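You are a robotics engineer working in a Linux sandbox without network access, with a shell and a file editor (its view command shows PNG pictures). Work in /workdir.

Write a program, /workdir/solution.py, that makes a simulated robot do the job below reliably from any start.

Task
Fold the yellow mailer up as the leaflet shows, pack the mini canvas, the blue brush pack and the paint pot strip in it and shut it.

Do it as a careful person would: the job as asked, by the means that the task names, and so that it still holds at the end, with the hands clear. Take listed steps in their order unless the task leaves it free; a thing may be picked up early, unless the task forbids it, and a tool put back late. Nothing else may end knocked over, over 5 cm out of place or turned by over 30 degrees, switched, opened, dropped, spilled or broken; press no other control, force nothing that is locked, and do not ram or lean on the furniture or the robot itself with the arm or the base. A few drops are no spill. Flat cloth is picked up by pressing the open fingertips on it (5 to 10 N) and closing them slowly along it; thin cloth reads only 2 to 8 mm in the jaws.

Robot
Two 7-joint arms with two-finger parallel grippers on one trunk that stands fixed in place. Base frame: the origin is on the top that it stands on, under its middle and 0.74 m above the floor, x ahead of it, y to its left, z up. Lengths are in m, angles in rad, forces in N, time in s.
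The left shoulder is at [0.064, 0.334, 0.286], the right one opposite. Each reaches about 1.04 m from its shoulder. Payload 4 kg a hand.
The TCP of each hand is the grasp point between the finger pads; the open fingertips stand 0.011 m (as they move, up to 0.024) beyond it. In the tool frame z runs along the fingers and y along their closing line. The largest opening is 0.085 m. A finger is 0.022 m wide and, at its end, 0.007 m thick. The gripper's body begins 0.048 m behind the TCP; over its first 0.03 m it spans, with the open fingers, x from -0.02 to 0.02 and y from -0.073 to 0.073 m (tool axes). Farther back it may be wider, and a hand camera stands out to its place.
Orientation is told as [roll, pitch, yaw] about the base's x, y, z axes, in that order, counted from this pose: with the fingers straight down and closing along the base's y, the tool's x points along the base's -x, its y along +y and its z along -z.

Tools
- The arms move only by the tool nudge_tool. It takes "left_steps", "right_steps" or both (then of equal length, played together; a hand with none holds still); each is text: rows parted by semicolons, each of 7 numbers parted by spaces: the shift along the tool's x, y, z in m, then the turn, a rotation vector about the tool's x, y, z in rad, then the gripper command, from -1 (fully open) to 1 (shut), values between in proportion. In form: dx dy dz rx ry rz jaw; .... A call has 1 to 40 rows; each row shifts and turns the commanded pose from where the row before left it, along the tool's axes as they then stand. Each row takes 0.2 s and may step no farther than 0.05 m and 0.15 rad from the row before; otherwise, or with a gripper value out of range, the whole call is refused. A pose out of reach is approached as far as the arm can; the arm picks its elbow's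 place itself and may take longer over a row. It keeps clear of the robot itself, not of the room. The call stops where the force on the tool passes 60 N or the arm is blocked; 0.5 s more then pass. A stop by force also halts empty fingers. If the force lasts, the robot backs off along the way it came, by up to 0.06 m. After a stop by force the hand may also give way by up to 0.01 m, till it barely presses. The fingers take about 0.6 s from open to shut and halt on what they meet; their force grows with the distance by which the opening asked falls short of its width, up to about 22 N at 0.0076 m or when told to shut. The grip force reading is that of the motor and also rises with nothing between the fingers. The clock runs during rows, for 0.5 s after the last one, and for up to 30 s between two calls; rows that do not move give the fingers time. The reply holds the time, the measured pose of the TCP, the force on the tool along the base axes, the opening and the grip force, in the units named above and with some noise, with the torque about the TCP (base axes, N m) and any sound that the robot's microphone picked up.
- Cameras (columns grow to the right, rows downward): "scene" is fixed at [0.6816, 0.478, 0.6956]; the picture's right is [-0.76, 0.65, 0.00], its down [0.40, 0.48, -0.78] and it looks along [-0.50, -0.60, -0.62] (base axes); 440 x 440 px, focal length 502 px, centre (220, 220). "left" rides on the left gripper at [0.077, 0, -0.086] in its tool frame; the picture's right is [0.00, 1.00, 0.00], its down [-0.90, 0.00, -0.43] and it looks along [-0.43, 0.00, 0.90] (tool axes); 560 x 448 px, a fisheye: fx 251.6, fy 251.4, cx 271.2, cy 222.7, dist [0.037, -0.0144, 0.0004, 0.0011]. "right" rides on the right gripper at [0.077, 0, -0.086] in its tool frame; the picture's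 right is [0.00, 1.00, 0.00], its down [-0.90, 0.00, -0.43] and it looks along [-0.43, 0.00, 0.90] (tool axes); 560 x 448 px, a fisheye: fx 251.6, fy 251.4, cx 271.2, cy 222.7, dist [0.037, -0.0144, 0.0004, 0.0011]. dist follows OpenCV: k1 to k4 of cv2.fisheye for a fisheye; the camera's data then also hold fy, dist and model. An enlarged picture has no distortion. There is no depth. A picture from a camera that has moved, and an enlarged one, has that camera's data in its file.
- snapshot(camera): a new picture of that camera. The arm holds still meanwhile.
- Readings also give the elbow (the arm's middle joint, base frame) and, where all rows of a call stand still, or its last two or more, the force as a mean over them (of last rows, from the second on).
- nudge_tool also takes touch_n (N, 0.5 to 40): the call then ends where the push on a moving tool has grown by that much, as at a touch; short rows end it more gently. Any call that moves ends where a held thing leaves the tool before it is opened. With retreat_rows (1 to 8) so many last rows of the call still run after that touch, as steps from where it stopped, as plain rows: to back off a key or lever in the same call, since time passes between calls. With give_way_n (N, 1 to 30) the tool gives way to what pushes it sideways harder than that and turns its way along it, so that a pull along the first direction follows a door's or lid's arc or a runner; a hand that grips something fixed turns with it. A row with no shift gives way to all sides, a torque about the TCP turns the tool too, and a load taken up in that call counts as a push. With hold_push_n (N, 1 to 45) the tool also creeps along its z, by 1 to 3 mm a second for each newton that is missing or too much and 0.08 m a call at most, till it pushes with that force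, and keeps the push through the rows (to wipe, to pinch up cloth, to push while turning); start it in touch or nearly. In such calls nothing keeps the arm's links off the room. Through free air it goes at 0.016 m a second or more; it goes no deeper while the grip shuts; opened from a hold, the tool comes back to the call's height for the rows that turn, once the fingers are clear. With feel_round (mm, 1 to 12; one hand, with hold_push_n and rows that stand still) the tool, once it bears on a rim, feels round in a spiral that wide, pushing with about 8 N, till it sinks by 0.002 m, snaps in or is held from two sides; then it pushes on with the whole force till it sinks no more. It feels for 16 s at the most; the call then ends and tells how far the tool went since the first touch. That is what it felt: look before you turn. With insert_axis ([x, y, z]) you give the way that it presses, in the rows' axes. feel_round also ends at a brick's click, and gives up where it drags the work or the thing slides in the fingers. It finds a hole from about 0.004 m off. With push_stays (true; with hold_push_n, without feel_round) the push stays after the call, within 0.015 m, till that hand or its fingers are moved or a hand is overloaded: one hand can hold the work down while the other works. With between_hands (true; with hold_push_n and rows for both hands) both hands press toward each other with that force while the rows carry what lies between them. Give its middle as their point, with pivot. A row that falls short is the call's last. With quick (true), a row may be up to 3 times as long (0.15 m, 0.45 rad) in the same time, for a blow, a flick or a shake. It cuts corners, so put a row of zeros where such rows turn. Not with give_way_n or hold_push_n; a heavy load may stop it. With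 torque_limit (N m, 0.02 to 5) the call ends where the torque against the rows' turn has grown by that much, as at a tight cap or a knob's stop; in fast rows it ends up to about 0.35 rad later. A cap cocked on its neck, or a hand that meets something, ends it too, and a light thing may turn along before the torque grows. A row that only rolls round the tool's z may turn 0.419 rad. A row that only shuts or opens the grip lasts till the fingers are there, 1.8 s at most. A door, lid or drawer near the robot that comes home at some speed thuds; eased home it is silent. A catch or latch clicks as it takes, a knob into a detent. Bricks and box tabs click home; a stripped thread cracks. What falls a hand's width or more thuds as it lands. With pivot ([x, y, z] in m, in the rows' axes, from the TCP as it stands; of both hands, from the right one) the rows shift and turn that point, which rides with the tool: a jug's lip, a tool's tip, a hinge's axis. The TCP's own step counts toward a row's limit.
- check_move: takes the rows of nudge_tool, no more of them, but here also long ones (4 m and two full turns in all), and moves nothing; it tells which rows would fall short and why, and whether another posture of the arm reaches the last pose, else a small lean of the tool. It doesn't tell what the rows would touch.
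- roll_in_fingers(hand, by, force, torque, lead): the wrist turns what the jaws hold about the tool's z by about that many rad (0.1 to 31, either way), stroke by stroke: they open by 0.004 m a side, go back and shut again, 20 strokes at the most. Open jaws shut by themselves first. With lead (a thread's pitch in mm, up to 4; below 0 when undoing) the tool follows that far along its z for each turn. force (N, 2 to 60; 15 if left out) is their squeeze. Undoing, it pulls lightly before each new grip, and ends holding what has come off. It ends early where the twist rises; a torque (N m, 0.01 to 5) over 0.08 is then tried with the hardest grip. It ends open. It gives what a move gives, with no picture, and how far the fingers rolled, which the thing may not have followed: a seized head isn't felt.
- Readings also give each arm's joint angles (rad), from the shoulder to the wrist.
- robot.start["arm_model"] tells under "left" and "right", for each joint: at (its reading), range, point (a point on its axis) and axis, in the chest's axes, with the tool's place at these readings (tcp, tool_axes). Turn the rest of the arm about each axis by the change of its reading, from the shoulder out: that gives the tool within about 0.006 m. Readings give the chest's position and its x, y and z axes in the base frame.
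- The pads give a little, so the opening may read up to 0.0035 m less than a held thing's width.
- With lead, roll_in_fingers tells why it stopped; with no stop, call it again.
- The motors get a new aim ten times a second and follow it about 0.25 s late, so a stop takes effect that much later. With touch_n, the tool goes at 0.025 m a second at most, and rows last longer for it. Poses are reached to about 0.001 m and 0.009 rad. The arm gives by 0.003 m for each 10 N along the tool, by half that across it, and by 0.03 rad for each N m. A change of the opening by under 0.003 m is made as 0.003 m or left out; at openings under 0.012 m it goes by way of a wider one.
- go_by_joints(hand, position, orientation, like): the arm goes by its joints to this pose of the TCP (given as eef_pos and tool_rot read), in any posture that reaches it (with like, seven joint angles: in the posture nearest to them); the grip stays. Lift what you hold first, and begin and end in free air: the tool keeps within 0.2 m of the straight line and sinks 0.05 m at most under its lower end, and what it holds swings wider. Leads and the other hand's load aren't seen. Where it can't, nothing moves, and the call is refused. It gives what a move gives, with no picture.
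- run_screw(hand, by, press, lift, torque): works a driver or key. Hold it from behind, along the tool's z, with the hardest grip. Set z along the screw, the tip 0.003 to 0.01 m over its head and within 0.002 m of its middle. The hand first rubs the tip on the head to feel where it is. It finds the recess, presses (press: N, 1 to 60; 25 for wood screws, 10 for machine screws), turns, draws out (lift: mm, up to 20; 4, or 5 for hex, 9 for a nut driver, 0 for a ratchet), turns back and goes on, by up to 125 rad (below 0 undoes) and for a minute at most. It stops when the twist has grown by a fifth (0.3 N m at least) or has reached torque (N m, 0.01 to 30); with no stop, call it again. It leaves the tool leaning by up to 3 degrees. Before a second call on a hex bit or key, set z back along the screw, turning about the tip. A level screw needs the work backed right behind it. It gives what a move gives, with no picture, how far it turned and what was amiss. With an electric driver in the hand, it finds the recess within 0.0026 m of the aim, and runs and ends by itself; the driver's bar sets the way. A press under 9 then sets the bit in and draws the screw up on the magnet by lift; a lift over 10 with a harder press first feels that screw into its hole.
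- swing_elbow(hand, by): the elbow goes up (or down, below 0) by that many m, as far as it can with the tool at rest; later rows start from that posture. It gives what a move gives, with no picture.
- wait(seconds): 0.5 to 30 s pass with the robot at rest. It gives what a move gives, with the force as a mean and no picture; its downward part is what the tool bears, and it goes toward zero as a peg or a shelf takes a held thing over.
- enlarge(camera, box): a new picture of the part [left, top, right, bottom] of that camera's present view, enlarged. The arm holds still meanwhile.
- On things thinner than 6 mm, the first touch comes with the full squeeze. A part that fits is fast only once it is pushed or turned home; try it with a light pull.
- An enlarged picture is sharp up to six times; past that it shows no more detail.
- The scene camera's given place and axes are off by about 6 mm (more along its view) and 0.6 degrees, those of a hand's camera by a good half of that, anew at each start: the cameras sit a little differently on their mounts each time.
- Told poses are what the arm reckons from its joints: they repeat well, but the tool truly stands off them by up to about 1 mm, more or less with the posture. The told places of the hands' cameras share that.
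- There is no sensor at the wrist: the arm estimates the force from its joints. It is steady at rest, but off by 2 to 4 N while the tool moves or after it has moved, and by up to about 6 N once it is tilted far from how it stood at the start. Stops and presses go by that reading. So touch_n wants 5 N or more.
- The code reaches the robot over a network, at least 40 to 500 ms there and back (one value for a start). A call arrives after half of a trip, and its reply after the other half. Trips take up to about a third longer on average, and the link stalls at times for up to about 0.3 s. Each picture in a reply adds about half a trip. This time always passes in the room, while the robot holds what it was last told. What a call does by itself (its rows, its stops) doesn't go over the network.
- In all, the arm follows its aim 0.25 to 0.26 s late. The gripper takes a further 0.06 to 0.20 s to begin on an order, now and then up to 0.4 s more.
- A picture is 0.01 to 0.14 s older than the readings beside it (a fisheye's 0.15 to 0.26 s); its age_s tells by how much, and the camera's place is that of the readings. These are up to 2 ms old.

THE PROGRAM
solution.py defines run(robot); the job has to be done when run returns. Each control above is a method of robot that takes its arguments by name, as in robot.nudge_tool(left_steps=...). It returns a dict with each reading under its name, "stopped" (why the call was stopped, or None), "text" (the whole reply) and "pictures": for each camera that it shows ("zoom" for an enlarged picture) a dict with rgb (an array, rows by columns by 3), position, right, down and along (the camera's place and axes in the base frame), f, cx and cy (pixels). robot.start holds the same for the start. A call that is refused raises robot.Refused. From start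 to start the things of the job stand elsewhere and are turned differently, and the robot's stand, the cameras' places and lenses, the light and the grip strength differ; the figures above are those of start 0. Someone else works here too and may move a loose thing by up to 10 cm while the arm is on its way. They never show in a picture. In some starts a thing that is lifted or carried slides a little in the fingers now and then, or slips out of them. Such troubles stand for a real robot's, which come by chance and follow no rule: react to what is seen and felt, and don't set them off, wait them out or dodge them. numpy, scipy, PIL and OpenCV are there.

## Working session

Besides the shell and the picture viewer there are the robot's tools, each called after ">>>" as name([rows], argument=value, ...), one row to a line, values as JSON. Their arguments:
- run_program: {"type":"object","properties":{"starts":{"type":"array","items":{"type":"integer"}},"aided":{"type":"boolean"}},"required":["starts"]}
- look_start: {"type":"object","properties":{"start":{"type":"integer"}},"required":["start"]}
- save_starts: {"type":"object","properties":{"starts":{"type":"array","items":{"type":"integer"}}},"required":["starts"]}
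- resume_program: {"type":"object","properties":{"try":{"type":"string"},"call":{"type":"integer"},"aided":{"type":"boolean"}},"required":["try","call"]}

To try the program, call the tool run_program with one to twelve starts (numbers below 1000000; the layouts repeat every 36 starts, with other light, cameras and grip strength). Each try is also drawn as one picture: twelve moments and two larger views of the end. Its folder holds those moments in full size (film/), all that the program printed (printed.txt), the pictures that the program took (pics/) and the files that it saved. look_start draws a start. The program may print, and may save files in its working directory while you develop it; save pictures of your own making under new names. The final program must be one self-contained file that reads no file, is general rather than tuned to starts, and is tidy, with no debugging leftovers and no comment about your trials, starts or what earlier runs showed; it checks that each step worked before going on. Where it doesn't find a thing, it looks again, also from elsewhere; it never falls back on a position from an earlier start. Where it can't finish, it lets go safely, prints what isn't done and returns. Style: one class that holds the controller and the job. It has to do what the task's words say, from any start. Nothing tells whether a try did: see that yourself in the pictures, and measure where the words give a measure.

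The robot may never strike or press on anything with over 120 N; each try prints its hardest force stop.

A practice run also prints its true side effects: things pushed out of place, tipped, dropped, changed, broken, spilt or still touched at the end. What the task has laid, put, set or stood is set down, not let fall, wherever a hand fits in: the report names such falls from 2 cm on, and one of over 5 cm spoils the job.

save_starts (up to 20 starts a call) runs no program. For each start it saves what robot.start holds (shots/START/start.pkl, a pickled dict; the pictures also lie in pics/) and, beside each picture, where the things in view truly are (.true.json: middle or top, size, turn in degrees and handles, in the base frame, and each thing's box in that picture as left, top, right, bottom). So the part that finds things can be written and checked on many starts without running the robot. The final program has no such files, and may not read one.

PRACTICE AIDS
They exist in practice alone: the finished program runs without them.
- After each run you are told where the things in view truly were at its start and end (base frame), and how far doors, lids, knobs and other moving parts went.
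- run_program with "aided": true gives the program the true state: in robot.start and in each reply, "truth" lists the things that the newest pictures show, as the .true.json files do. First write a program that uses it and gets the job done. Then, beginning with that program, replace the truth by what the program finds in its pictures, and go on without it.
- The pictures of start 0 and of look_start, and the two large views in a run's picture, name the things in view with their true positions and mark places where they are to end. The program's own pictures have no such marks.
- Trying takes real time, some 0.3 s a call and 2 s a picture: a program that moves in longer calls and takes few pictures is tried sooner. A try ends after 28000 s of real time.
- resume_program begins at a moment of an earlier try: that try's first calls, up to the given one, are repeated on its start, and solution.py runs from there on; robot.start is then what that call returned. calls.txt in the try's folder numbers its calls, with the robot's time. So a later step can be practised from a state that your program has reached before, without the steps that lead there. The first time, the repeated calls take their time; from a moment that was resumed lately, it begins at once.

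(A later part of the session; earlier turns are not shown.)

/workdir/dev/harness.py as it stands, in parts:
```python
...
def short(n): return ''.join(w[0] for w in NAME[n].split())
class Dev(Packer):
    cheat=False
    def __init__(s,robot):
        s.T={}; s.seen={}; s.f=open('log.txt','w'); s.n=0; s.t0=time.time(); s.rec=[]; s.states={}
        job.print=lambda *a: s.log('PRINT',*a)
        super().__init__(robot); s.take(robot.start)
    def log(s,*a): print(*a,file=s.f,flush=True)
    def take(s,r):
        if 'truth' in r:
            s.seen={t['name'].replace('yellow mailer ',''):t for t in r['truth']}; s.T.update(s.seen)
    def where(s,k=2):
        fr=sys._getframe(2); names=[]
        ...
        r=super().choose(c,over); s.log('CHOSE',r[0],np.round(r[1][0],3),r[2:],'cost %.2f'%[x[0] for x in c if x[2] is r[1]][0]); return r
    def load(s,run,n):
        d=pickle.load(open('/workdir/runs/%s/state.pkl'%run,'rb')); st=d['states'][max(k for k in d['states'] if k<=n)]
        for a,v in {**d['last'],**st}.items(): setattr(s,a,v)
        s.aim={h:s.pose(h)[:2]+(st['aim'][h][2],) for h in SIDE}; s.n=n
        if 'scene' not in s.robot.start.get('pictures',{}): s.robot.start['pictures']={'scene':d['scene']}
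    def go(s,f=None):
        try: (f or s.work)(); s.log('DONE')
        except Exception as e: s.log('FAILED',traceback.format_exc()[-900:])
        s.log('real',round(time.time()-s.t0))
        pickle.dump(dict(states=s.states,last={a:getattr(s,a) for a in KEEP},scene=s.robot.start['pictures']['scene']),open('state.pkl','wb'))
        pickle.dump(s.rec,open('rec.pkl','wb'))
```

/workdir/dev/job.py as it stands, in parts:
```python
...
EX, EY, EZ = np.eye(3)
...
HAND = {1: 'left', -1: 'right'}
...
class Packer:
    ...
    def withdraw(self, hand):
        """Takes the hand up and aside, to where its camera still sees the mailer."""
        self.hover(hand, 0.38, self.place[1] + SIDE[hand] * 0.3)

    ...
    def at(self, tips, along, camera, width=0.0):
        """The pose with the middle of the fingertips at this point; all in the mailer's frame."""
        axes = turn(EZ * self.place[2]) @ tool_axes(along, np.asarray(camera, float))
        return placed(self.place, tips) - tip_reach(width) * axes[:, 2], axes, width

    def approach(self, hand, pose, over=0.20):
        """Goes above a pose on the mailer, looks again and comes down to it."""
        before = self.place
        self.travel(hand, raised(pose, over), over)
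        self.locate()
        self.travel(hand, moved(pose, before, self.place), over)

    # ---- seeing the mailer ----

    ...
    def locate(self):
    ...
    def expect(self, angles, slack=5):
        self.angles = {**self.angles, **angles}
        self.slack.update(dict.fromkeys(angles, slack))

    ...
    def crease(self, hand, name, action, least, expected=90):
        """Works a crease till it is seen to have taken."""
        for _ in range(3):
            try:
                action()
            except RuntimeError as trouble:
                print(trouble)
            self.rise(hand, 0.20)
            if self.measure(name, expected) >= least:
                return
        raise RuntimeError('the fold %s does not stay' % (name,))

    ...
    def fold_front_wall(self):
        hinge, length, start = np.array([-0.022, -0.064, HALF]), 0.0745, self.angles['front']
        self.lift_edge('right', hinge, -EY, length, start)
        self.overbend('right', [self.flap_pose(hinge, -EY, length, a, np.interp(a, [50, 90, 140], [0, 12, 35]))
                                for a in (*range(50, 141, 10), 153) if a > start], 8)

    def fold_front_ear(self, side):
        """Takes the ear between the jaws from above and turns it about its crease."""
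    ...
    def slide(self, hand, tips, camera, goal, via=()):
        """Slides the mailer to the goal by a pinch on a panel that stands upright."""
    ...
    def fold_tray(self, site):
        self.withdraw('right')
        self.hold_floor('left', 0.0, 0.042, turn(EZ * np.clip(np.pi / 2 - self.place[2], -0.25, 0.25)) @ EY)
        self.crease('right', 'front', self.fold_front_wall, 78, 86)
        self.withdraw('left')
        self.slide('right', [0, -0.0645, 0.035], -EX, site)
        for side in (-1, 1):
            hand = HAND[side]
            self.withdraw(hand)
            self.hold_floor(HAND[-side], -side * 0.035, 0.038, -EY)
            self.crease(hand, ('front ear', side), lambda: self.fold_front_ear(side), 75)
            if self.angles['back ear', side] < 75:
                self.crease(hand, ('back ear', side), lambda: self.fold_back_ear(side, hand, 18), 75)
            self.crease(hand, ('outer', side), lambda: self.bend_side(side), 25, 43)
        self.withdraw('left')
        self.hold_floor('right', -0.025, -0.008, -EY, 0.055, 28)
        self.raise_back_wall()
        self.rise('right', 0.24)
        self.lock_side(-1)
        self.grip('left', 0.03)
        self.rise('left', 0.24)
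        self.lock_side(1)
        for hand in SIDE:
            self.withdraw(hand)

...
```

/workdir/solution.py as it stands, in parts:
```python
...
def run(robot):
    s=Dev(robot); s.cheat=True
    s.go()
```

```bash
cd /workdir; python - <<'E'
import re
s=open('dev/job.py').read()
s=s.replace("""                                for a in (*range(50, 141, 10), 153) if a > start], 8)
""","""                                for a in (*range(50, 141, 10), 153) if a > start], 8)
        self.expect({('front ear', side): -12 for side in HAND})
""")
s=s.replace("""        self.withdraw('left')
        self.slide('right', [0, -0.0645, 0.035], -EX, site)""","""        self.withdraw('right')
        self.withdraw('left')
        self.slide('right', [0, -0.0645, 0.035], -EX, site)""")
s=s.replace("""        for _ in range(3):
            self.approach(hand, self.at(tips, -EZ, camera, 0.04))
""","""        for _ in range(4):
            if np.linalg.norm((self.place - goal) * [1, 1, 0.15]) < 0.012:
                return
            self.approach(hand, self.at(tips, -EZ, camera, 0.04))
""")
s=s.replace("""            self.locate()
            if np.linalg.norm((self.place - goal) * [1, 1, 0.2]) < 0.007:
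                return
""","""            self.locate()
""")
open('dev/job.py','w').write(s)
h=open('dev/harness.py').read()
h=h.replace("""class Dev(Packer):
    cheat=False
    def __init__(s,robot):
""","""import cv2, glob
def pack_reply(r):
    r=dict(r)
    if 'pictures' in r: r['pictures']={k:dict(p,rgb=cv2.imencode('.png',np.asarray(p['rgb'],np.uint8))[1]) for k,p in r['pictures'].items()}
    return r
def unpack_reply(r):
    r=dict(r)
    if 'pictures' in r: r['pictures']={k:dict(p,rgb=cv2.imdecode(p['rgb'],1)) for k,p in r['pictures'].items()}
    return r
def stream(run):
    f=open(sorted(glob.glob('/workdir/runs/%s*'%run))[-1]+'/replies.pkl','rb'); out=[]
    while True:
        try: out.append(pickle.load(f))
        except EOFError: return out
class Ended(BaseException): pass
class Tape:
    \"\"\"Records replies; replays the first n of an earlier run.\"\"\"
    def __init__(s,robot,run=None,n=0):
        s.robot=robot; s.rec=stream(run) if run else None; s.n=n; s.i=0
        s.Refused=robot.Refused if robot else KeyError
        s.start=unpack_reply(s.rec[0][1]) if run else robot.start
        s.f=open('replies.pkl','wb') if robot else None
        s.put('start',pack_reply(s.start))
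    def put(s,*x):
        if s.f: pickle.dump(x,s.f); s.f.flush()
    def __getattr__(s,name):
        def f(**k):
            if s.i<s.n:
                if s.i+1>=len(s.rec): raise Ended()
                s.i+=1; nm,r=s.rec[s.i][:2]
                if nm!=name: raise Ended('replay differs at %d: %s, was %s'%(s.i,name,nm))
                s.put(*s.rec[s.i]); return unpack_reply(r)
            if not s.robot: raise Ended()
            r=getattr(s.robot,name)(**k); s.i+=1; s.put(name,pack_reply(r),k); return r
        return f
class Dev(Packer):
    cheat=False
    def __init__(s,robot,run=None,n=0):
        robot=Tape(robot,run,n)
""")
h=re.sub(r"        s.rec.append\(dict\(before.*\n","",h)
h=re.sub(r"        s.states\[s.n\].*\n","",h)
h=h[:h.index("    def load(")]+"""    def go(s,f=None):
        try: (f or s.work)(); s.log('DONE')
        except (Exception,Ended) as e: s.log('FAILED',traceback.format_exc()[-900:])
        s.log('real',round(time.time()-s.t0))
"""
open('dev/harness.py','w').write(h)
E
cat > dev/s.sh <<'E'
#!/bin/bash
# s.sh run-prefix : summary
for d in /workdir/runs/$1*; do echo "== $d"; grep -E '^(FIT|FIND|MEAS|CHOSE|PRINT|FAILED|DONE|real|Runtime|[A-Za-z]*Error|harness.Ended)|STOP|out of reach' $d/log.txt | cut -c1-${W:-170} | tail -${2:-200}; done
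E
chmod +x dev/s.sh
```

```text
(no output)
```

>>> run_program(starts=[7,14], aided=true)

```text
start 7: the program ran to its end; ended at 486 s after 282 calls; force stops 0; side effects: kit box right inner is still touched; kit box left roll is still touched; picture: runs/037_start7/film.png
truly, at the start (base frame, m): yellow mailer middle [0.265, -0.14, 0.002], turned 92.0 degrees; mini canvas middle [0.324, 0.194, 0.008], turned -138.0 degrees; yellow mailer inside top [0.261, -0.141, 0.003], turned 92.0 degrees; blue brush pack middle [0.186, -0.63, 0.008], turned 108.0 degrees; paint pot strip middle [0.041, 0.128, 0.009], turned -30.0 degrees; yellow mailer left inner wall middle [0.272, -0.362, 0.002], turned to 0.0 degrees (shut 90.0, open 0.0); yellow mailer left wall top middle [0.271, -0.322, 0.002], turned to 0.0 degrees (shut 90.0, open 0.0); yellow mailer left front ear middle [0.369, -0.266, 0.002], turned to -0.0 degrees (shut 90.0, open 0.0); yellow mailer left outer wall middle [0.269, -0.281, 0.002], turned to -0.0 degrees (shut 90.0, open 0.0); yellow mailer right front ear middle [0.362, -0.009, 0.002], turned to -0.0 degrees (shut 90.0, open 0.0); yellow mailer front wall middle [0.367, -0.137, 0.002], turned to 0.0 degrees (shut 90.0, open 0.0); yellow mailer left back ear middle [0.169, -0.272, 0.002], turned to 0.0 degrees (shut 90.0, open 0.0); yellow mailer right outer wall middle [0.261, 0.001, 0.002], turned to -0.0 degrees (shut 90.0, open 0.0); yellow mailer right wall top middle [0.26, 0.041, 0.002], turned to 0.0 degrees (shut 90.0, open 0.0)
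truly, at the end (base frame, m): yellow mailer middle [0.391, -0.152, 0.002], turned 84.0 degrees; mini canvas middle [0.34, 0.274, 0.008], turned -135.0 degrees; yellow mailer inside top [0.387, -0.151, 0.003], turned 84.0 degrees; blue brush pack middle [0.186, -0.63, 0.008], turned 108.0 degrees; paint pot strip middle [0.041, 0.128, 0.009], turned -30.0 degrees; yellow mailer left wall top middle [0.381, -0.251, 0.076], turned to 94.9 degrees (shut 90.0, open 0.0); yellow mailer right inner wall middle [0.403, -0.041, 0.074], turned to 65.4 degrees (shut 90.0, open 0.0); yellow mailer left inner wall middle [0.381, -0.248, 0.039], turned to 85.3 degrees (shut 90.0, open 0.0); yellow mailer left outer wall middle [0.381, -0.255, 0.039], turned to 89.7 degrees (shut 90.0, open 0.0); yellow mailer right front ear middle [0.438, -0.057, 0.039], turned to 92.4 degrees (shut 90.0, open 0.0); yellow mailer left front ear middle [0.417, -0.255, 0.039], turned to 89.6 degrees (shut 90.0, open 0.0); yellow mailer right wall top middle [0.407, -0.004, 0.064], turned to 52.3 degrees (shut 90.0, open 0.0); yellow mailer left back ear middle [0.344, -0.247, 0.04], turned to 89.6 degrees (shut 90.0, open 0.0); yellow mailer right outer wall middle [0.405, -0.026, 0.031], turned to 52.0 degrees (shut 90.0, open 0.0); yellow mailer right back ear middle [0.364, -0.051, 0.04], turned to 95.0 degrees (shut 90.0, open 0.0); yellow mailer left lid wing middle [0.305, -0.263, 0.139], turned to 0.2 degrees (shut 90.0, open 0.0)
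truly, parts that move: yellow mailer left inner wall turns from 90 (shut) to 0 (open) degrees: 0 at the start, 0 to 110 on the way, 85.3 at the end; yellow mailer left wall top turns from 90 (shut) to 0 (open) degrees: 0 at the start, 0 to 94.9 on the way, 94.9 at the end; yellow mailer left front ear turns from 90 (shut) to 0 (open) degrees: -0 at the start, -27.4 to 156.3 on the way, 89.6 at the end; yellow mailer left outer wall turns from 90 (shut) to 0 (open) degrees: -0 at the start, -0 to 89.9 on the way, 89.7 at the end; yellow mailer right front ear turns from 90 (shut) to 0 (open) degrees: -0 at the start, -27.4 to 156.5 on the way, 92.4 at the end; yellow mailer front wall turns from 90 (shut) to 0 (open) degrees: 0 at the start, 0 to 146.5 on the way, 88 at the end; yellow mailer left back ear turns from 90 (shut) to 0 (open) degrees: 0 at the start, 0 to 165.3 on the way, 89.6 at the end; yellow mailer right outer wall turns from 90 (shut) to 0 (open) degrees: -0 at the start, -0 to 90.3 on the way, 52 at the end

start 14: the program ran to its end; ended at 846 s after 396 calls; force stops 0; side effects: kit paints on the floor; kit box leaflet on the floor; picture: runs/037_start14/film.png
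truly, at the start (base frame, m): yellow mailer middle [0.24, -0.033, 0.002], turned -65.0 degrees; mini canvas middle [0.186, -0.299, 0.008], turned 80.0 degrees; yellow mailer inside top [0.243, -0.031, 0.003], turned -65.0 degrees; blue brush pack middle [0.17, 0.425, 0.008], turned 23.0 degrees; paint pot strip middle [0.027, -0.161, 0.009], turned 86.0 degrees; yellow mailer left lid wing middle [0.371, 0.162, 0.002], turned to 0.0 degrees (shut 90.0, open 0.0); yellow mailer tuck flap middle [0.509, 0.095, 0.002], turned to -0.0 degrees (shut 90.0, open 0.0); yellow mailer lid middle [0.422, 0.053, 0.002], turned to -0.0 degrees (shut 90.0, open 0.0); yellow mailer left back ear middle [0.275, 0.127, 0.002], turned to 0.0 degrees (shut 90.0, open 0.0); yellow mailer back wall middle [0.332, 0.011, 0.002], turned to -0.0 degrees (shut 90.0, open 0.0); yellow mailer right back ear middle [0.385, -0.106, 0.002], turned to 0.0 degrees (shut 90.0, open 0.0); yellow mailer right inner wall middle [0.335, -0.234, 0.002], turned to 0.0 degrees (shut 90.0, open 0.0); yellow mailer right wall top middle [0.317, -0.197, 0.002], turned to 0.0 degrees (shut 90.0, open 0.0); yellow mailer right outer wall middle [0.3, -0.16, 0.002], turned to -0.0 degrees (shut 90.0, open 0.0); yellow mailer right lid wing middle [0.473, -0.055, 0.002], turned to 0.0 degrees (shut 90.0, open 0.0); yellow mailer right front ear middle [0.204, -0.192, 0.002], turned to -0.0 degrees (shut 90.0, open 0.0)
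truly, at the end (base frame, m): yellow mailer middle [0.298, -0.239, 0.002], turned 90.0 degrees; mini canvas middle [0.3, -0.24, 0.011], turned 180.0 degrees; yellow mailer inside top [0.294, -0.239, 0.003], turned 90.0 degrees; blue brush pack middle [0.3, -0.241, 0.027], turned -90.0 degrees; paint pot strip middle [-0.029, 1.084, -0.729], turned 74.0 degrees; yellow mailer left lid wing middle [0.231, -0.36, 0.139], turned to 0.3 degrees (shut 90.0, open 0.0); yellow mailer left wall top middle [0.298, -0.34, 0.076], turned to 93.5 degrees (shut 90.0, open 0.0); yellow mailer tuck flap middle [0.227, -0.239, 0.235], turned to 0.0 degrees (shut 90.0, open 0.0); yellow mailer left outer wall middle [0.298, -0.343, 0.039], turned to 89.6 degrees (shut 90.0, open 0.0); yellow mailer left inner wall middle [0.298, -0.336, 0.039], turned to 86.0 degrees (shut 90.0, open 0.0); yellow mailer left back ear middle [0.262, -0.34, 0.038], turned to 89.6 degrees (shut 90.0, open 0.0); yellow mailer lid middle [0.231, -0.239, 0.139], turned to -1.3 degrees (shut 90.0, open 0.0); yellow mailer front wall middle [0.363, -0.24, 0.039], turned to 89.2 degrees (shut 90.0, open 0.0); yellow mailer back wall middle [0.233, -0.239, 0.039], turned to 89.2 degrees (shut 90.0, open 0.0); leaflet middle [0.463, -0.87, 0.133], turned -90.0 degrees
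truly, parts that move: yellow mailer left lid wing turns from 90 (shut) to 0 (open) degrees: 0 at the start, 0 to 0.4 on the way, 0.3 at the end; yellow mailer tuck flap turns from 90 (shut) to 0 (open) degrees: -0 at the start, -0 to -0 on the way, 0 at the end; yellow mailer lid turns from 90 (shut) to 0 (open) degrees: -0 at the start, -1.3 to 0.2 on the way, -1.3 at the end; yellow mailer left back ear turns from 90 (shut) to 0 (open) degrees: 0 at the start, 0 to 165.2 on the way, 89.6 at the end; yellow mailer back wall turns from 90 (shut) to 0 (open) degrees: -0 at the start, -0.3 to 89.2 on the way, 89.2 at the end; yellow mailer right back ear turns from 90 (shut) to 0 (open) degrees: 0 at the start, 0 to 163.6 on the way, 89.6 at the end; yellow mailer right inner wall turns from 90 (shut) to 0 (open) degrees: 0 at the start, 0 to 107.8 on the way, 86.4 at the end; yellow mailer right wall top turns from 90 (shut) to 0 (open) degrees: 0 at the start, -0.1 to 99 on the way, 93.1 at the end
```

```bash
cd /workdir; dev/s.sh 037
```

```text
== /workdir/runs/037_start14
FIT survey 1967 [-0.8 -0.2  0.3] 
FIND mini canvas 0.54 [ 30. 624. 197.] [-156.  923.  -63.]
FIND mini canvas 0.58 [476. 344.  94.] [290. 643.  14.]
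FIND mini canvas 0.90 [ 188. -299.   82.] [3. 0. 1.]
FIND mini canvas 0.90 [ 188. -298.   77.] [ 2.  1. -3.]
FIND blue brush pack 0.85 [173. 425.  23.] [3. 0. 0.]
FIND paint pot strip 0.78 [  32. -160.   90.] [5. 1. 4.]
CHOSE left [ 0.189 -0.293  0.026] ((3.141592653589793, 15, 0),) cost 1.54
FIND mini canvas 0.94 [ 187. -299.   80.] [1. 0. 0.]
CHOSE left [0.56  0.26  0.026] (array([0.56  , 0.255 , 1.5708]),) cost 1.64
35 98 set_down<put_aside L tip[-126 411 5] e[0 -1 5] F[0 -1 0] w54.0 STOP stopped in row 5 (left hand): the force on the tool changed by as much as was asked; the command
CHOSE left [ 0.032 -0.146  0.027] ((3.141592653589793, 0, 0),) cost 0.25
FIND paint pot strip 0.96 [  26. -162.   87.] [-1. -1.  1.]
CHOSE left [0.12  0.6   0.027] (array([0.12  , 0.615 , 4.7124]),) cost 1.58
51 138 set_down<put_aside L tip[-626 157 11] e[-1 -2 14] F[-1 0 0] w25.5 STOP stopped in row 4 (left hand): the force on the tool changed by as much as was asked; the com
FIT approach<drag 515 [-0.2  0.1  0.3] 
FIT drag 533 [ 0.7  0.4 -0. ] 
FIT approach<drag 547 [ 0.5  0.3 -0. ] 
FIT drag 551 [0.2 0.6 0.2] 
FIT approach<hold_floor<turn_round 534 [-0.1  0.6  0.2] 
FIT approach<lift_edge<fold_back_ear 332 [-0.3  1.   0.3] 
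FIT measure<measure<turn_round 381 [-0.2  0.9  0.3] 
MEASURE ('back ear', 1) 90
FIT approach<slide<turn_round 542 [-0.4  0.4  0.3] 
FIT slide<turn_round 519 [ 0.7  0.5 -0.1] 
FIT approach<hold_floor<fold_tray 539 [ 0.3  0.5 -0.1] 
FIT approach<lift_edge<fold_front_wall 338 [ 0.2  0.4 -0.1] 
FIT measure<measure<fold_tray 320 [ 0.4 -0.1 -0.4] fw 88/4 rfe -10/0 lfe -11/0
MEASURE front 4
FIT approach<lift_edge<fold_front_wall 338 [ 0.4 -0.1 -0.4] 
FIT measure<measure<fold_tray 384 [ 0.2  0.  -0.4] 
MEASURE front 87
FIT approach<hold_floor<fold_tray 565 [-0.4 -0.1 -0.4] 
FIT approach<fold_front_ear<fold_tray 286 [ 0.9 -0.5 -0.4] 
FIT measure<measure<fold_tray 359 [ 0.1  0.1 -0.4] 
MEASURE ('front ear', -1) 90
FIT approach<lift_edge<fold_back_ear 331 [ 0.2 -0.3 -0.4] 
FIT measure<measure<fold_tray 384 [ 0.2 -0.1 -0.5] lbe 88/92
MEASURE ('back ear', -1) 92
FIT approach<lift_edge<bend_side 336 [ 0.2 -0.2 -0.5] lbe 88/92
FIT measure<measure<fold_tray 431 [ 0.3 -0.3 -0.1] lbe 88/91
MEASURE ('outer', -1) 45
FIT approach<hold_floor<fold_tray 573 [ 0.1  0.2 -0.1] 
FIT approach<fold_front_ear<fold_tray 280 [ 0.7  0.1 -0.1] 
FIT measure<measure<fold_tray 381 [ 0.  -0.4  0.1] fw 82/86
MEASURE ('front ear', 1) 90
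FIT approach<lift_edge<bend_side 307 [ 0.6 -0.3  0.1] 
FIT measure<measure<fold_tray 339 [ 0.7 -0.   0.5] rwt 4/1 riw 7/12
MEASURE ('outer', 1) 41
243 526 rise<approach R tip[-25 37 68] e[0 0 -121] F[0 0 0] w85.0 STOP stopped in row 3 (right hand): the held thing left the tool; the commanded pose is now the measured
FIT approach<hold_floor<fold_tray 525 [0.8 0.1 0.4] 
FIT approach<raise_back_wall<fold_tray 335 [ 0.  -0.   0.3] 
FIT measure<measure<raise_back_wall 190 [1.3 0.2 0.1] 
MEASURE back 87
261 558 rise<fold_tray R tip[-28 -3 32] e[-2 0 -188] F[-1 1 1] w53.6 STOP stopped in row 3 (right hand): the held thing left the tool; the commanded pose is now the measu
FIT approach<roll_side<lock_side 373 [ 0.1  0.2 -0.5] 
FIT approach<roll_side<lock_side 366 [ 0.3 -0.5  0. ] 
FIT approach<slide 394 [-0.3  0.1 -0.6] 
FIT slide 370 [-0.4 -0.  -0.5] 
CHOSE left [0.56  0.255 0.023] ((3.141592653589793, 0, 0),) cost 0.14
FIND mini canvas 0.94 [560. 252.  92.] [ 0. -1.  2.]
FIT pack 305 [ 1.   0.1 -0.3] 
326 689 set_down<put_in L tip[0 -3 7] e[0 -1 7] F[-1 0 2] w54.4 STOP stopped in row 5 (left hand): the force on the tool changed by as much as was asked; the commanded po
FIND mini canvas 0.95 [ 302. -242.  178.] [ 1. -2. -0.]
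PRINT mini canvas 0.95359325 [ 0.     -0.0015  6.257 ]
CHOSE left [0.177 0.429 0.028] ((0, -15, 20),) cost 7.54
FIND blue brush pack 0.87 [172. 425.  23.] [1. 0. 0.]
CHOSE left [0.244 0.251 0.028] (array([0.24  , 0.255 , 5.4978]),) cost 0.50
344 724 set_down<put_aside L tip[494 61 8] e[-1 1 9] F[0 -1 0] w33.3 STOP stopped in row 5 (left hand): the force on the tool changed by as much as was asked; the command
CHOSE right [0.24  0.255 0.026] ((3.141592653589793, 0, 0),) cost 0.11
FIND blue brush pack 0.80 [237. 258. 314.] [-0.  2. -0.]
FIT pack 224 [ 1.3 -0.2 -0.1] 
363 761 set_down<put_in R tip[0 -2 22] e[0 0 6] F[-1 0 2] w33.3 STOP stopped in row 5 (right hand): the force on the tool changed by as much as was asked; the commanded p
FIND blue brush pack 0.82 [ 300. -242.  270.] [-1. -1.  0.]
PRINT blue brush pack 0.8243074 [-0.0015 -0.0015  6.2832]
CHOSE left [0.12  0.6   0.027] ((3.141592653589793, 0, 0),) cost 0.02
FIND paint pot strip 0.56 [195. 172. 146.] [ 224. -912.   72.]
FIND paint pot strip 0.53 [192. 177. 144.] [ 220. -907.   70.]
FAILED Traceback (most recent call last):
RuntimeError: the paint pot strip was not found
real 1029
== /workdir/runs/037_start7
FIT survey 1424 [-1.   0.4 -0.2] 
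FIND mini canvas 0.93 [322. 194. 223.] [-3. -0.  1.]
FIND mini canvas 0.95 [322. 192. 223.] [-3. -2.  1.]
FIND mini canvas 0.56 [ 336. -722.   18.] [  13. -916.  -24.]
FIND mini canvas 0.85 [322. 195. 224.] [-3.  1.  2.]
FIND blue brush pack 0.67 [ 187. -630.  108.] [ 1. -0.  0.]
FIND paint pot strip 0.88 [ 43. 126. 330.] [ 2. -2.  0.]
FIND paint pot strip 0.54 [ 345. -490.   70.] [ 304. -618.  -80.]
CHOSE left [0.322 0.192 0.023] ((0, 0, 0),) cost 0.19
FIND mini canvas 0.93 [323. 195. 223.] [-1.  1.  1.]
CHOSE left [0.34  0.275 0.023] (array([0.34 , 0.275, 3.927]),) cost 0.78
32 78 set_down<put_aside L tip[412 -90 3] e[0 0 6] F[0 -1 3] w54.1 STOP stopped in row 5 (left hand): the force on the tool changed by as much as was asked; the commanded
FIND blue brush pack 0.68 [ 187. -631.  108.] [ 1. -1.  0.]
FIND blue brush pack 0.85 [ 186. -632.  108.] [ 1. -2.  0.]
FIT approach<drag 478 [-1.7  0.6 -0.2] 
FIT drag 464 [-0.3  1.8 -0.1] 
FIT approach<drag 498 [-0.9  2.  -0.1] 
FIT drag 420 [-1.4  1.3  0.6] 
FIT approach<hold_floor<fold_tray 408 [-1.1  0.3  0.6] 
FIT approach<lift_edge<fold_front_wall 233 [-1.   0.7  0.6] 
FIT measure<measure<fold_tray 276 [-0.4  0.8  0.5] 
MEASURE front 86
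FIT approach<slide<fold_tray 422 [-0.4  1.   0.5] 
FIT slide<fold_tray 413 [-0.3  1.2  0.3] 
FIT approach<hold_floor<fold_tray 426 [-0.7  1.6  0.3] 
FIT approach<fold_front_ear<fold_tray 246 [-1.   1.1  0.2] 
FIT measure<measure<fold_tray 236 [-0.8  1.   0.1] 
MEASURE ('front ear', -1) 90
FIT approach<lift_edge<fold_back_ear 257 [-0.8  0.5  0.2] 
FIT measure<measure<fold_tray 286 [ 0.   0.6 -0.2] 
MEASURE ('back ear', -1) 90
FIT approach<lift_edge<bend_side 265 [-0.7  0.5 -0.2] 
FIT measure<measure<fold_tray 244 [-1.   1.   0.3] lwt 9/2 liw 9/17
MEASURE ('outer', -1) 44
172 316 rise<hover L tip[33 39 67] e[1 0 -241] F[0 0 1] w84.8 STOP stopped in row 2 (left hand): the held thing left the tool; the commanded pose is now the measured one
FIT approach<hold_floor<fold_tray 406 [-0.4  1.7  0.2] 
FIT approach<fold_front_ear<fold_tray 211 [-0.7  1.3  0.1] 
FIT measure<measure<fold_tray 208 [-0.2  1.5  0.3] 
MEASURE ('front ear', 1) 90
FIT approach<lift_edge<fold_back_ear 230 [-0.7  1.2  0.3] 
FIT measure<measure<fold_tray 269 [-2.2  1.6  0.2] rbe 87/91
MEASURE ('back ear', 1) 91
FIT approach<lift_edge<bend_side 256 [0.4 1.  0.3] 
FIT measure<measure<fold_tray 267 [-1.2  0.3 -0.1] rwt 6/1 riw 5/12
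MEASURE ('outer', 1) 40
226 404 rise<approach R tip[-25 38 68] e[0 1 -121] F[-1 -1 -1] w85.0 STOP stopped in row 3 (right hand): the held thing left the tool; the commanded pose is now the measu
FIT approach<hold_floor<fold_tray 400 [-1.   0.9  0.2] 
FIT approach<raise_back_wall<fold_tray 277 [-0.4  1.3  0.4] 
FIT measure<measure<raise_back_wall 126 [0.9 1.3 0.6] 
MEASURE back 84
244 426 rise<fold_tray R tip[-30 3 40] e[-5 3 -180] F[-1 1 1] w54.4 STOP stopped in row 2 (right hand): the held thing left the tool; the commanded pose is now the measur
FIT approach<roll_side<lock_side 236 [ 0.5 -0.1 -0.4] 
FIT approach<roll_side<lock_side 232 [-0.4  5.6 -0.2] bw 89/85 l -4/0
FAILED Traceback (most recent call last):
RuntimeError: the tabs of a side wall did not click home
real 662
```

View /workdir/runs/037_start14/film.png

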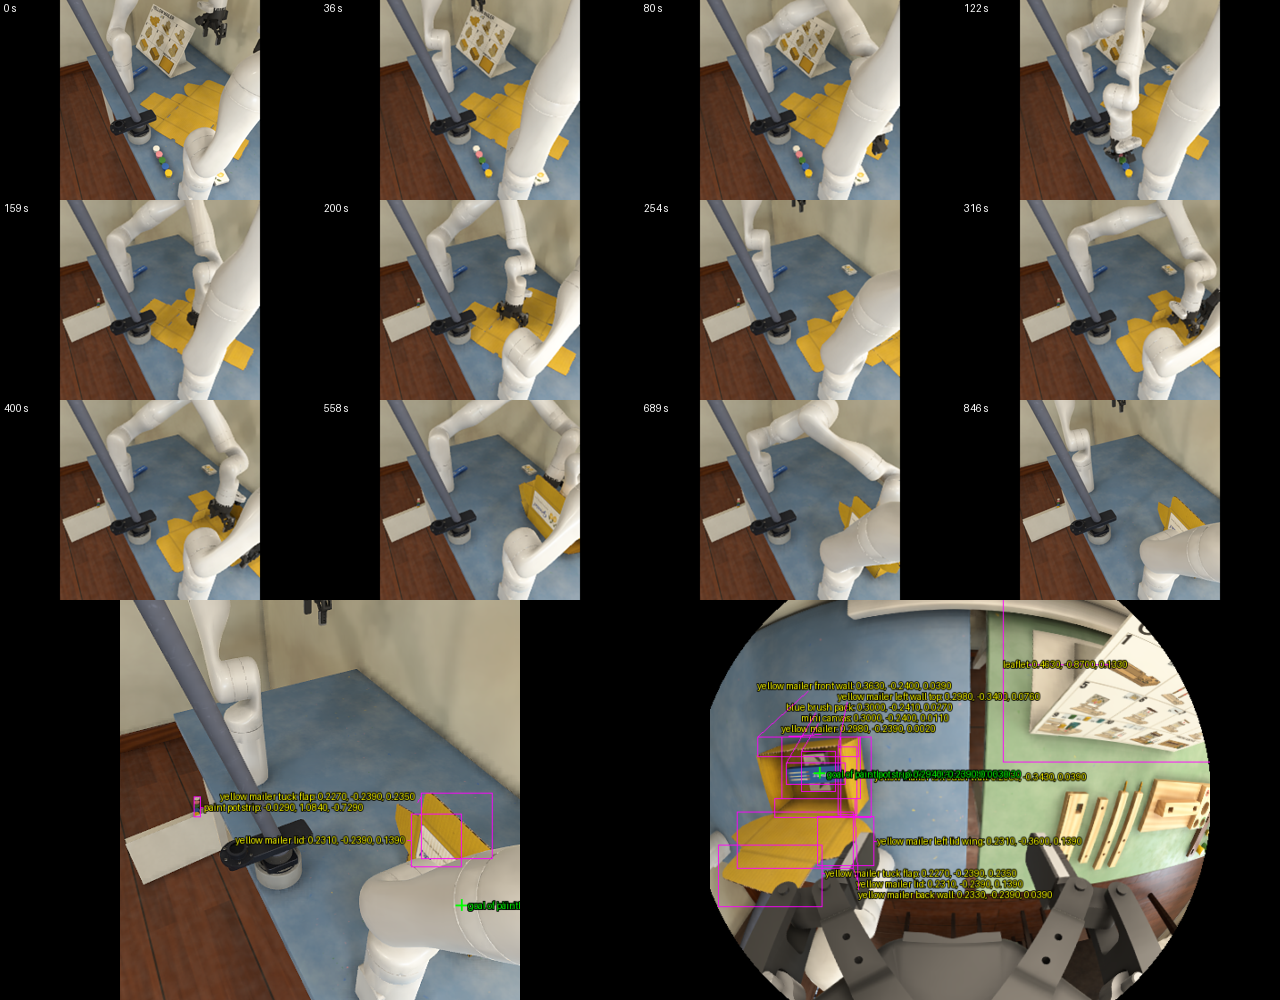

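```bash
cd /workdir; grep -v -e 'snapshot$' -e 'enlarge$' runs/037_start7/log.txt | awk '$1>=225 || /^F/' | tail -62 | head -52 | cut -c1-200; echo; grep -v -e 'snapshot$' -e 'enlarge$' runs/037_start14/log.txt | grep -E '^(4[5-9]|5[0-3]|1[01][0-9]|12[0-9]|13[0-9]) ' | cut -c1-200
```

```text
226 404 rise<approach R tip[-25 38 68] e[0 1 -121] F[-1 -1 -1] w85.0 STOP stopped in row 3 (right hand): the held thing left the tool; the commanded pose is now the measured one
227 406 rise<approach R tip[-24 38 190] e[0 0 1] F[1 -3 -1] w85.0
228 407 approach<hold_floor R tip[-26 -8 179] e[-1 0 -1] F[1 0 -1] w55.2
FIT approach<hold_floor<fold_tray 400 [-1.   0.9  0.2] 
232 410 approach<hold_floor R tip[-25 -8 8] e[0 0 0] F[-2 -1 1] w55.2
233 412 press<hold_floor R tip[-25 -8 2] e[0 0 -6] F[-3 3 28] w56.3
234 414 approach<raise_back_wall L tip[100 116 177] e[0 0 0] F[1 0 1] w40.3
FIT approach<raise_back_wall<fold_tray 277 [-0.4  1.3  0.4] 
238 417 approach<raise_back_wall L tip[99 116 47] e[-1 0 0] F[0 -2 2] w40.3
239 419 raise_back_wall<fold_tray L tip[100 117 47] e[0 0 -1] F[1 -1 2] w2.9
240 424 raise_back_wall<fold_tray L tip[103 4 51] e[3 -4 10] F[9 -2 22] w3.2 rbe=88 row=38 bw=84 box(392, -146, 85, 0)
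FIT measure<measure<raise_back_wall 126 [0.9 1.3 0.6] 
MEASURE back 84
244 426 rise<fold_tray R tip[-30 3 40] e[-5 3 -180] F[-1 1 1] w54.4 STOP stopped in row 2 (right hand): the held thing left the tool; the commanded pose is now the measured one box(396, -149, 87, 1)
245 428 rise<fold_tray R tip[-25 0 220] e[0 0 0] F[1 0 0] w54.4 box(395, -149, 87, 0)
246 432 approach<roll_side R tip[-255 1 225] e[0 1 0] F[-3 -2 1] w54.4 box(394, -149, 87, 0)
FIT approach<roll_side<lock_side 236 [ 0.5 -0.1 -0.4] 
250 434 approach<roll_side R tip[-256 0 81] e[-1 0 0] F[-1 -2 0] w54.4 box(394, -149, 87, 1)
251 442 roll_side<lock_side R tip[-85 1 21] e[-2 1 -1] F[1 0 0] w44.5 liw=63 low=89 lwt=87 box(394, -148, 87, 0)
252 443 roll_side<lock_side R tip[-104 2 25] e[1 2 -2] F[7 0 -2] w9.6 liw=110 lwt=70 box(394, -154, 86, 1)
253 444 grip<roll_side R tip[-104 2 25] e[1 2 -2] F[7 0 -2] w9.6
254 446 grip<roll_side R tip[-104 2 25] e[1 1 -2] F[0 -1 -1] w14.1 liw=108 rbe=85 box(390, -152, 84, 0)
255 447 grip<roll_side R tip[-104 2 25] e[2 2 -2] F[0 -2 -1] w30.1
256 448 roll_side<lock_side R tip[-106 1 101] e[-1 1 -1] F[0 -1 0] w30.1 lwt=72
257 449 grip<roll_side R tip[-106 1 101] e[-1 1 -1] F[0 -1 0] w0.0
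258 450 lock_side<fold_tray R tip[-101 1 80] e[-1 1 -2] F[-1 -2 1] w0.0
259 453 press<lock_side R tip[-99 1 77] e[0 1 -5] F[0 3 27] w0.0 ['heard: click, click'] lwt=86 liw=93
260 454 grip<fold_tray L tip[102 19 51] e[0 -4 9] F[0 -1 1] w30.1 lwt=89
261 455 rise<fold_tray L tip[105 20 227] e[3 -3 10] F[2 -1 2] w30.1 liw=90 fw=88
262 458 approach<roll_side L tip[256 0 225] e[0 0 0] F[1 -1 1] w54.7 lwt=93 liw=88
FIT approach<roll_side<lock_side 232 [-0.4  5.6 -0.2] bw 89/85 l -4/0
266 460 approach<roll_side L tip[256 1 81] e[0 0 0] F[0 1 5] w54.7 liw=86 box(391, -152, 84, 0)
267 467 roll_side<lock_side L tip[83 0 23] e[0 0 1] F[-1 -1 6] w45.1 riw=48 row=90 lwt=95 rwt=99 rbe=90
268 469 roll_side<lock_side L tip[101 0 26] e[-4 0 -1] F[-8 -3 -1] w9.1 riw=110 rwt=70 box(391, -151, 84, 0)
269 470 grip<roll_side L tip[101 1 26] e[-4 0 -1] F[-8 -2 -1] w9.1
270 471 grip<roll_side L tip[101 1 26] e[-4 1 -1] F[-2 0 1] w14.1
271 472 grip<roll_side L tip[101 1 27] e[-4 0 -1] F[-2 0 1] w30.1
272 473 roll_side<lock_side L tip[106 0 102] e[1 0 0] F[-1 -1 1] w30.1
273 474 grip<roll_side L tip[106 0 101] e[1 0 -1] F[-1 0 1] w0.0
274 475 lock_side<fold_tray L tip[100 0 81] e[1 0 -1] F[0 0 4] w0.0
275 477 press<lock_side L tip[99 -1 79] e[0 -1 -3] F[6 3 28] w0.0
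276 478 rise<lock_side L tip[99 -1 80] e[0 -1 -12] F[2 1 12] w0.0
277 479 lock_side<fold_tray L tip[98 30 78] e[-1 0 -4] F[0 -4 7] w0.0 riw=65 rwt=51 row=55
278 481 press<lock_side L tip[97 30 77] e[-1 0 -5] F[3 1 30] w0.0
279 482 rise<lock_side L tip[98 30 78] e[-1 0 -14] F[-1 -1 10] w0.0
280 483 lock_side<fold_tray L tip[100 -29 78] e[1 1 -4] F[0 0 2] w0.0 row=51
281 485 press<lock_side L tip[99 -31 77] e[0 -1 -5] F[5 3 27] w0.0 rfe=93 rbe=94 box(391, -152, 84, 1)
282 486 rise<lock_side L tip[99 -30 77] e[0 0 -14] F[1 -1 13] w0.0 box(391, -152, 84, 0)
FAILED Traceback (most recent call last):
  File "/workdir/dev/harness.py", line 110, in go
    try: (f or s.work)(); s.log('DONE')
         ~~~~~~~~~~~~~^^

45 122 grip<pick L tip[14 -239 1] e[0 2 -2] F[0 0 0] w25.5
46 124 pick<clear L tip[14 -239 21] e[1 2 -2] F[1 0 -2] w25.5 pot[29 -161 29 87 0]
47 126 rise<choose L tip[13 -240 44] e[0 1 -2] F[1 0 -1] w25.5 pot[28 -161 52 87 0]
48 126 reaches<choose check_move ['every row is in reach']
49 135 put_aside<clear L tip[-626 156 47] e[-1 -3 1] F[0 0 -1] w25.5 pot[117 615 56 -90 0]
50 136 set_down<put_aside L tip[-626 157 16] e[-1 -2 1] F[0 1 0] w25.5 pot[117 615 25 -90 1]
51 138 set_down<put_aside L tip[-626 157 11] e[-1 -2 14] F[-1 0 0] w25.5 STOP stopped in row 4 (left hand): the force on the tool changed by as much as was asked; the commanded pose now li ['the left 
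52 139 grip<set_down L tip[-626 157 14] e[0 0 0] F[0 -1 0] w52.5 pot[118 617 23 -90 5]
53 141 rise<set_down L tip[-626 158 129] e[0 1 -1] F[0 0 -2] w52.5 ['heard: thud, thud'] pot[107 916 -579 -42 41]
100 218 rise<hover L tip[-35 38 294] e[0 0 -15] F[0 0 -1] w84.7
101 223 hover<park L tip[-494 393 310] e[0 0 2] F[2 1 -2] w84.7
102 227 approach<slide R tip[100 100 177] e[0 0 0] F[2 -1 0] w40.0
106 231 approach<slide R tip[100 99 30] e[0 -1 0] F[0 -2 0] w40.0
107 233 slide<turn_round R tip[100 99 29] e[0 0 -1] F[-1 -4 1] w3.0 box(215, -97, -64, 0)
108 240 slide<turn_round R tip[-22 84 29] e[0 0 -1] F[-3 0 -1] w3.0 box(379, -141, 90, 0)
109 241 slide<turn_round R tip[100 100 31] e[0 0 -1] F[1 2 -1] w40.0
110 243 rise<slide R tip[100 100 177] e[0 0 -1] F[0 4 -1] w40.0
114 247 rise<hover R tip[102 100 298] e[1 1 0] F[0 3 -1] w40.0
115 254 hover<withdraw R tip[-300 -1 309] e[0 0 1] F[0 2 0] w85.0
116 263 approach<hold_floor L tip[31 13 193] e[0 1 -2] F[0 -1 0] w84.7
117 264 approach<hold_floor L tip[1 44 186] e[1 2 -3] F[0 0 -1] w84.7
121 269 approach<hold_floor L tip[-1 42 9] e[-1 0 1] F[-1 -1 2] w84.7
122 271 press<hold_floor L tip[-1 42 2] e[-1 0 -6] F[4 3 20] w85.0
123 274 approach<lift_edge R tip[-22 -158 175] e[1 0 -1] F[0 3 -2] w0.0
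127 279 approach<lift_edge R tip[-22 -156 8] e[0 1 0] F[1 3 2] w0.0
128 281 lift_edge<fold_front_wall R tip[-22 -150 0] e[0 -3 3] F[0 -6 1] w0.0 box(379, -142, 90, 0)
129 284 lift_edge<fold_front_wall R tip[-21 -131 43] e[1 1 1] F[-1 0 -1] w0.0 fw=4 box(378, -142, 90, 0)
130 287 overbend<fold_front_wall R tip[-21 -17 25] e[0 1 0] F[0 -1 -3] w0.0
131 296 overbend<fold_front_wall wait
132 298 overbend<fold_front_wall R tip[-22 -86 62] e[0 1 1] F[0 1 0] w0.0
133 300 rise<fold_tray R tip[-22 -87 177] e[0 0 1] F[0 0 -2] w0.0
137 304 approach<lift_edge R tip[-22 -157 175] e[0 0 -1] F[0 2 0] w0.0
```

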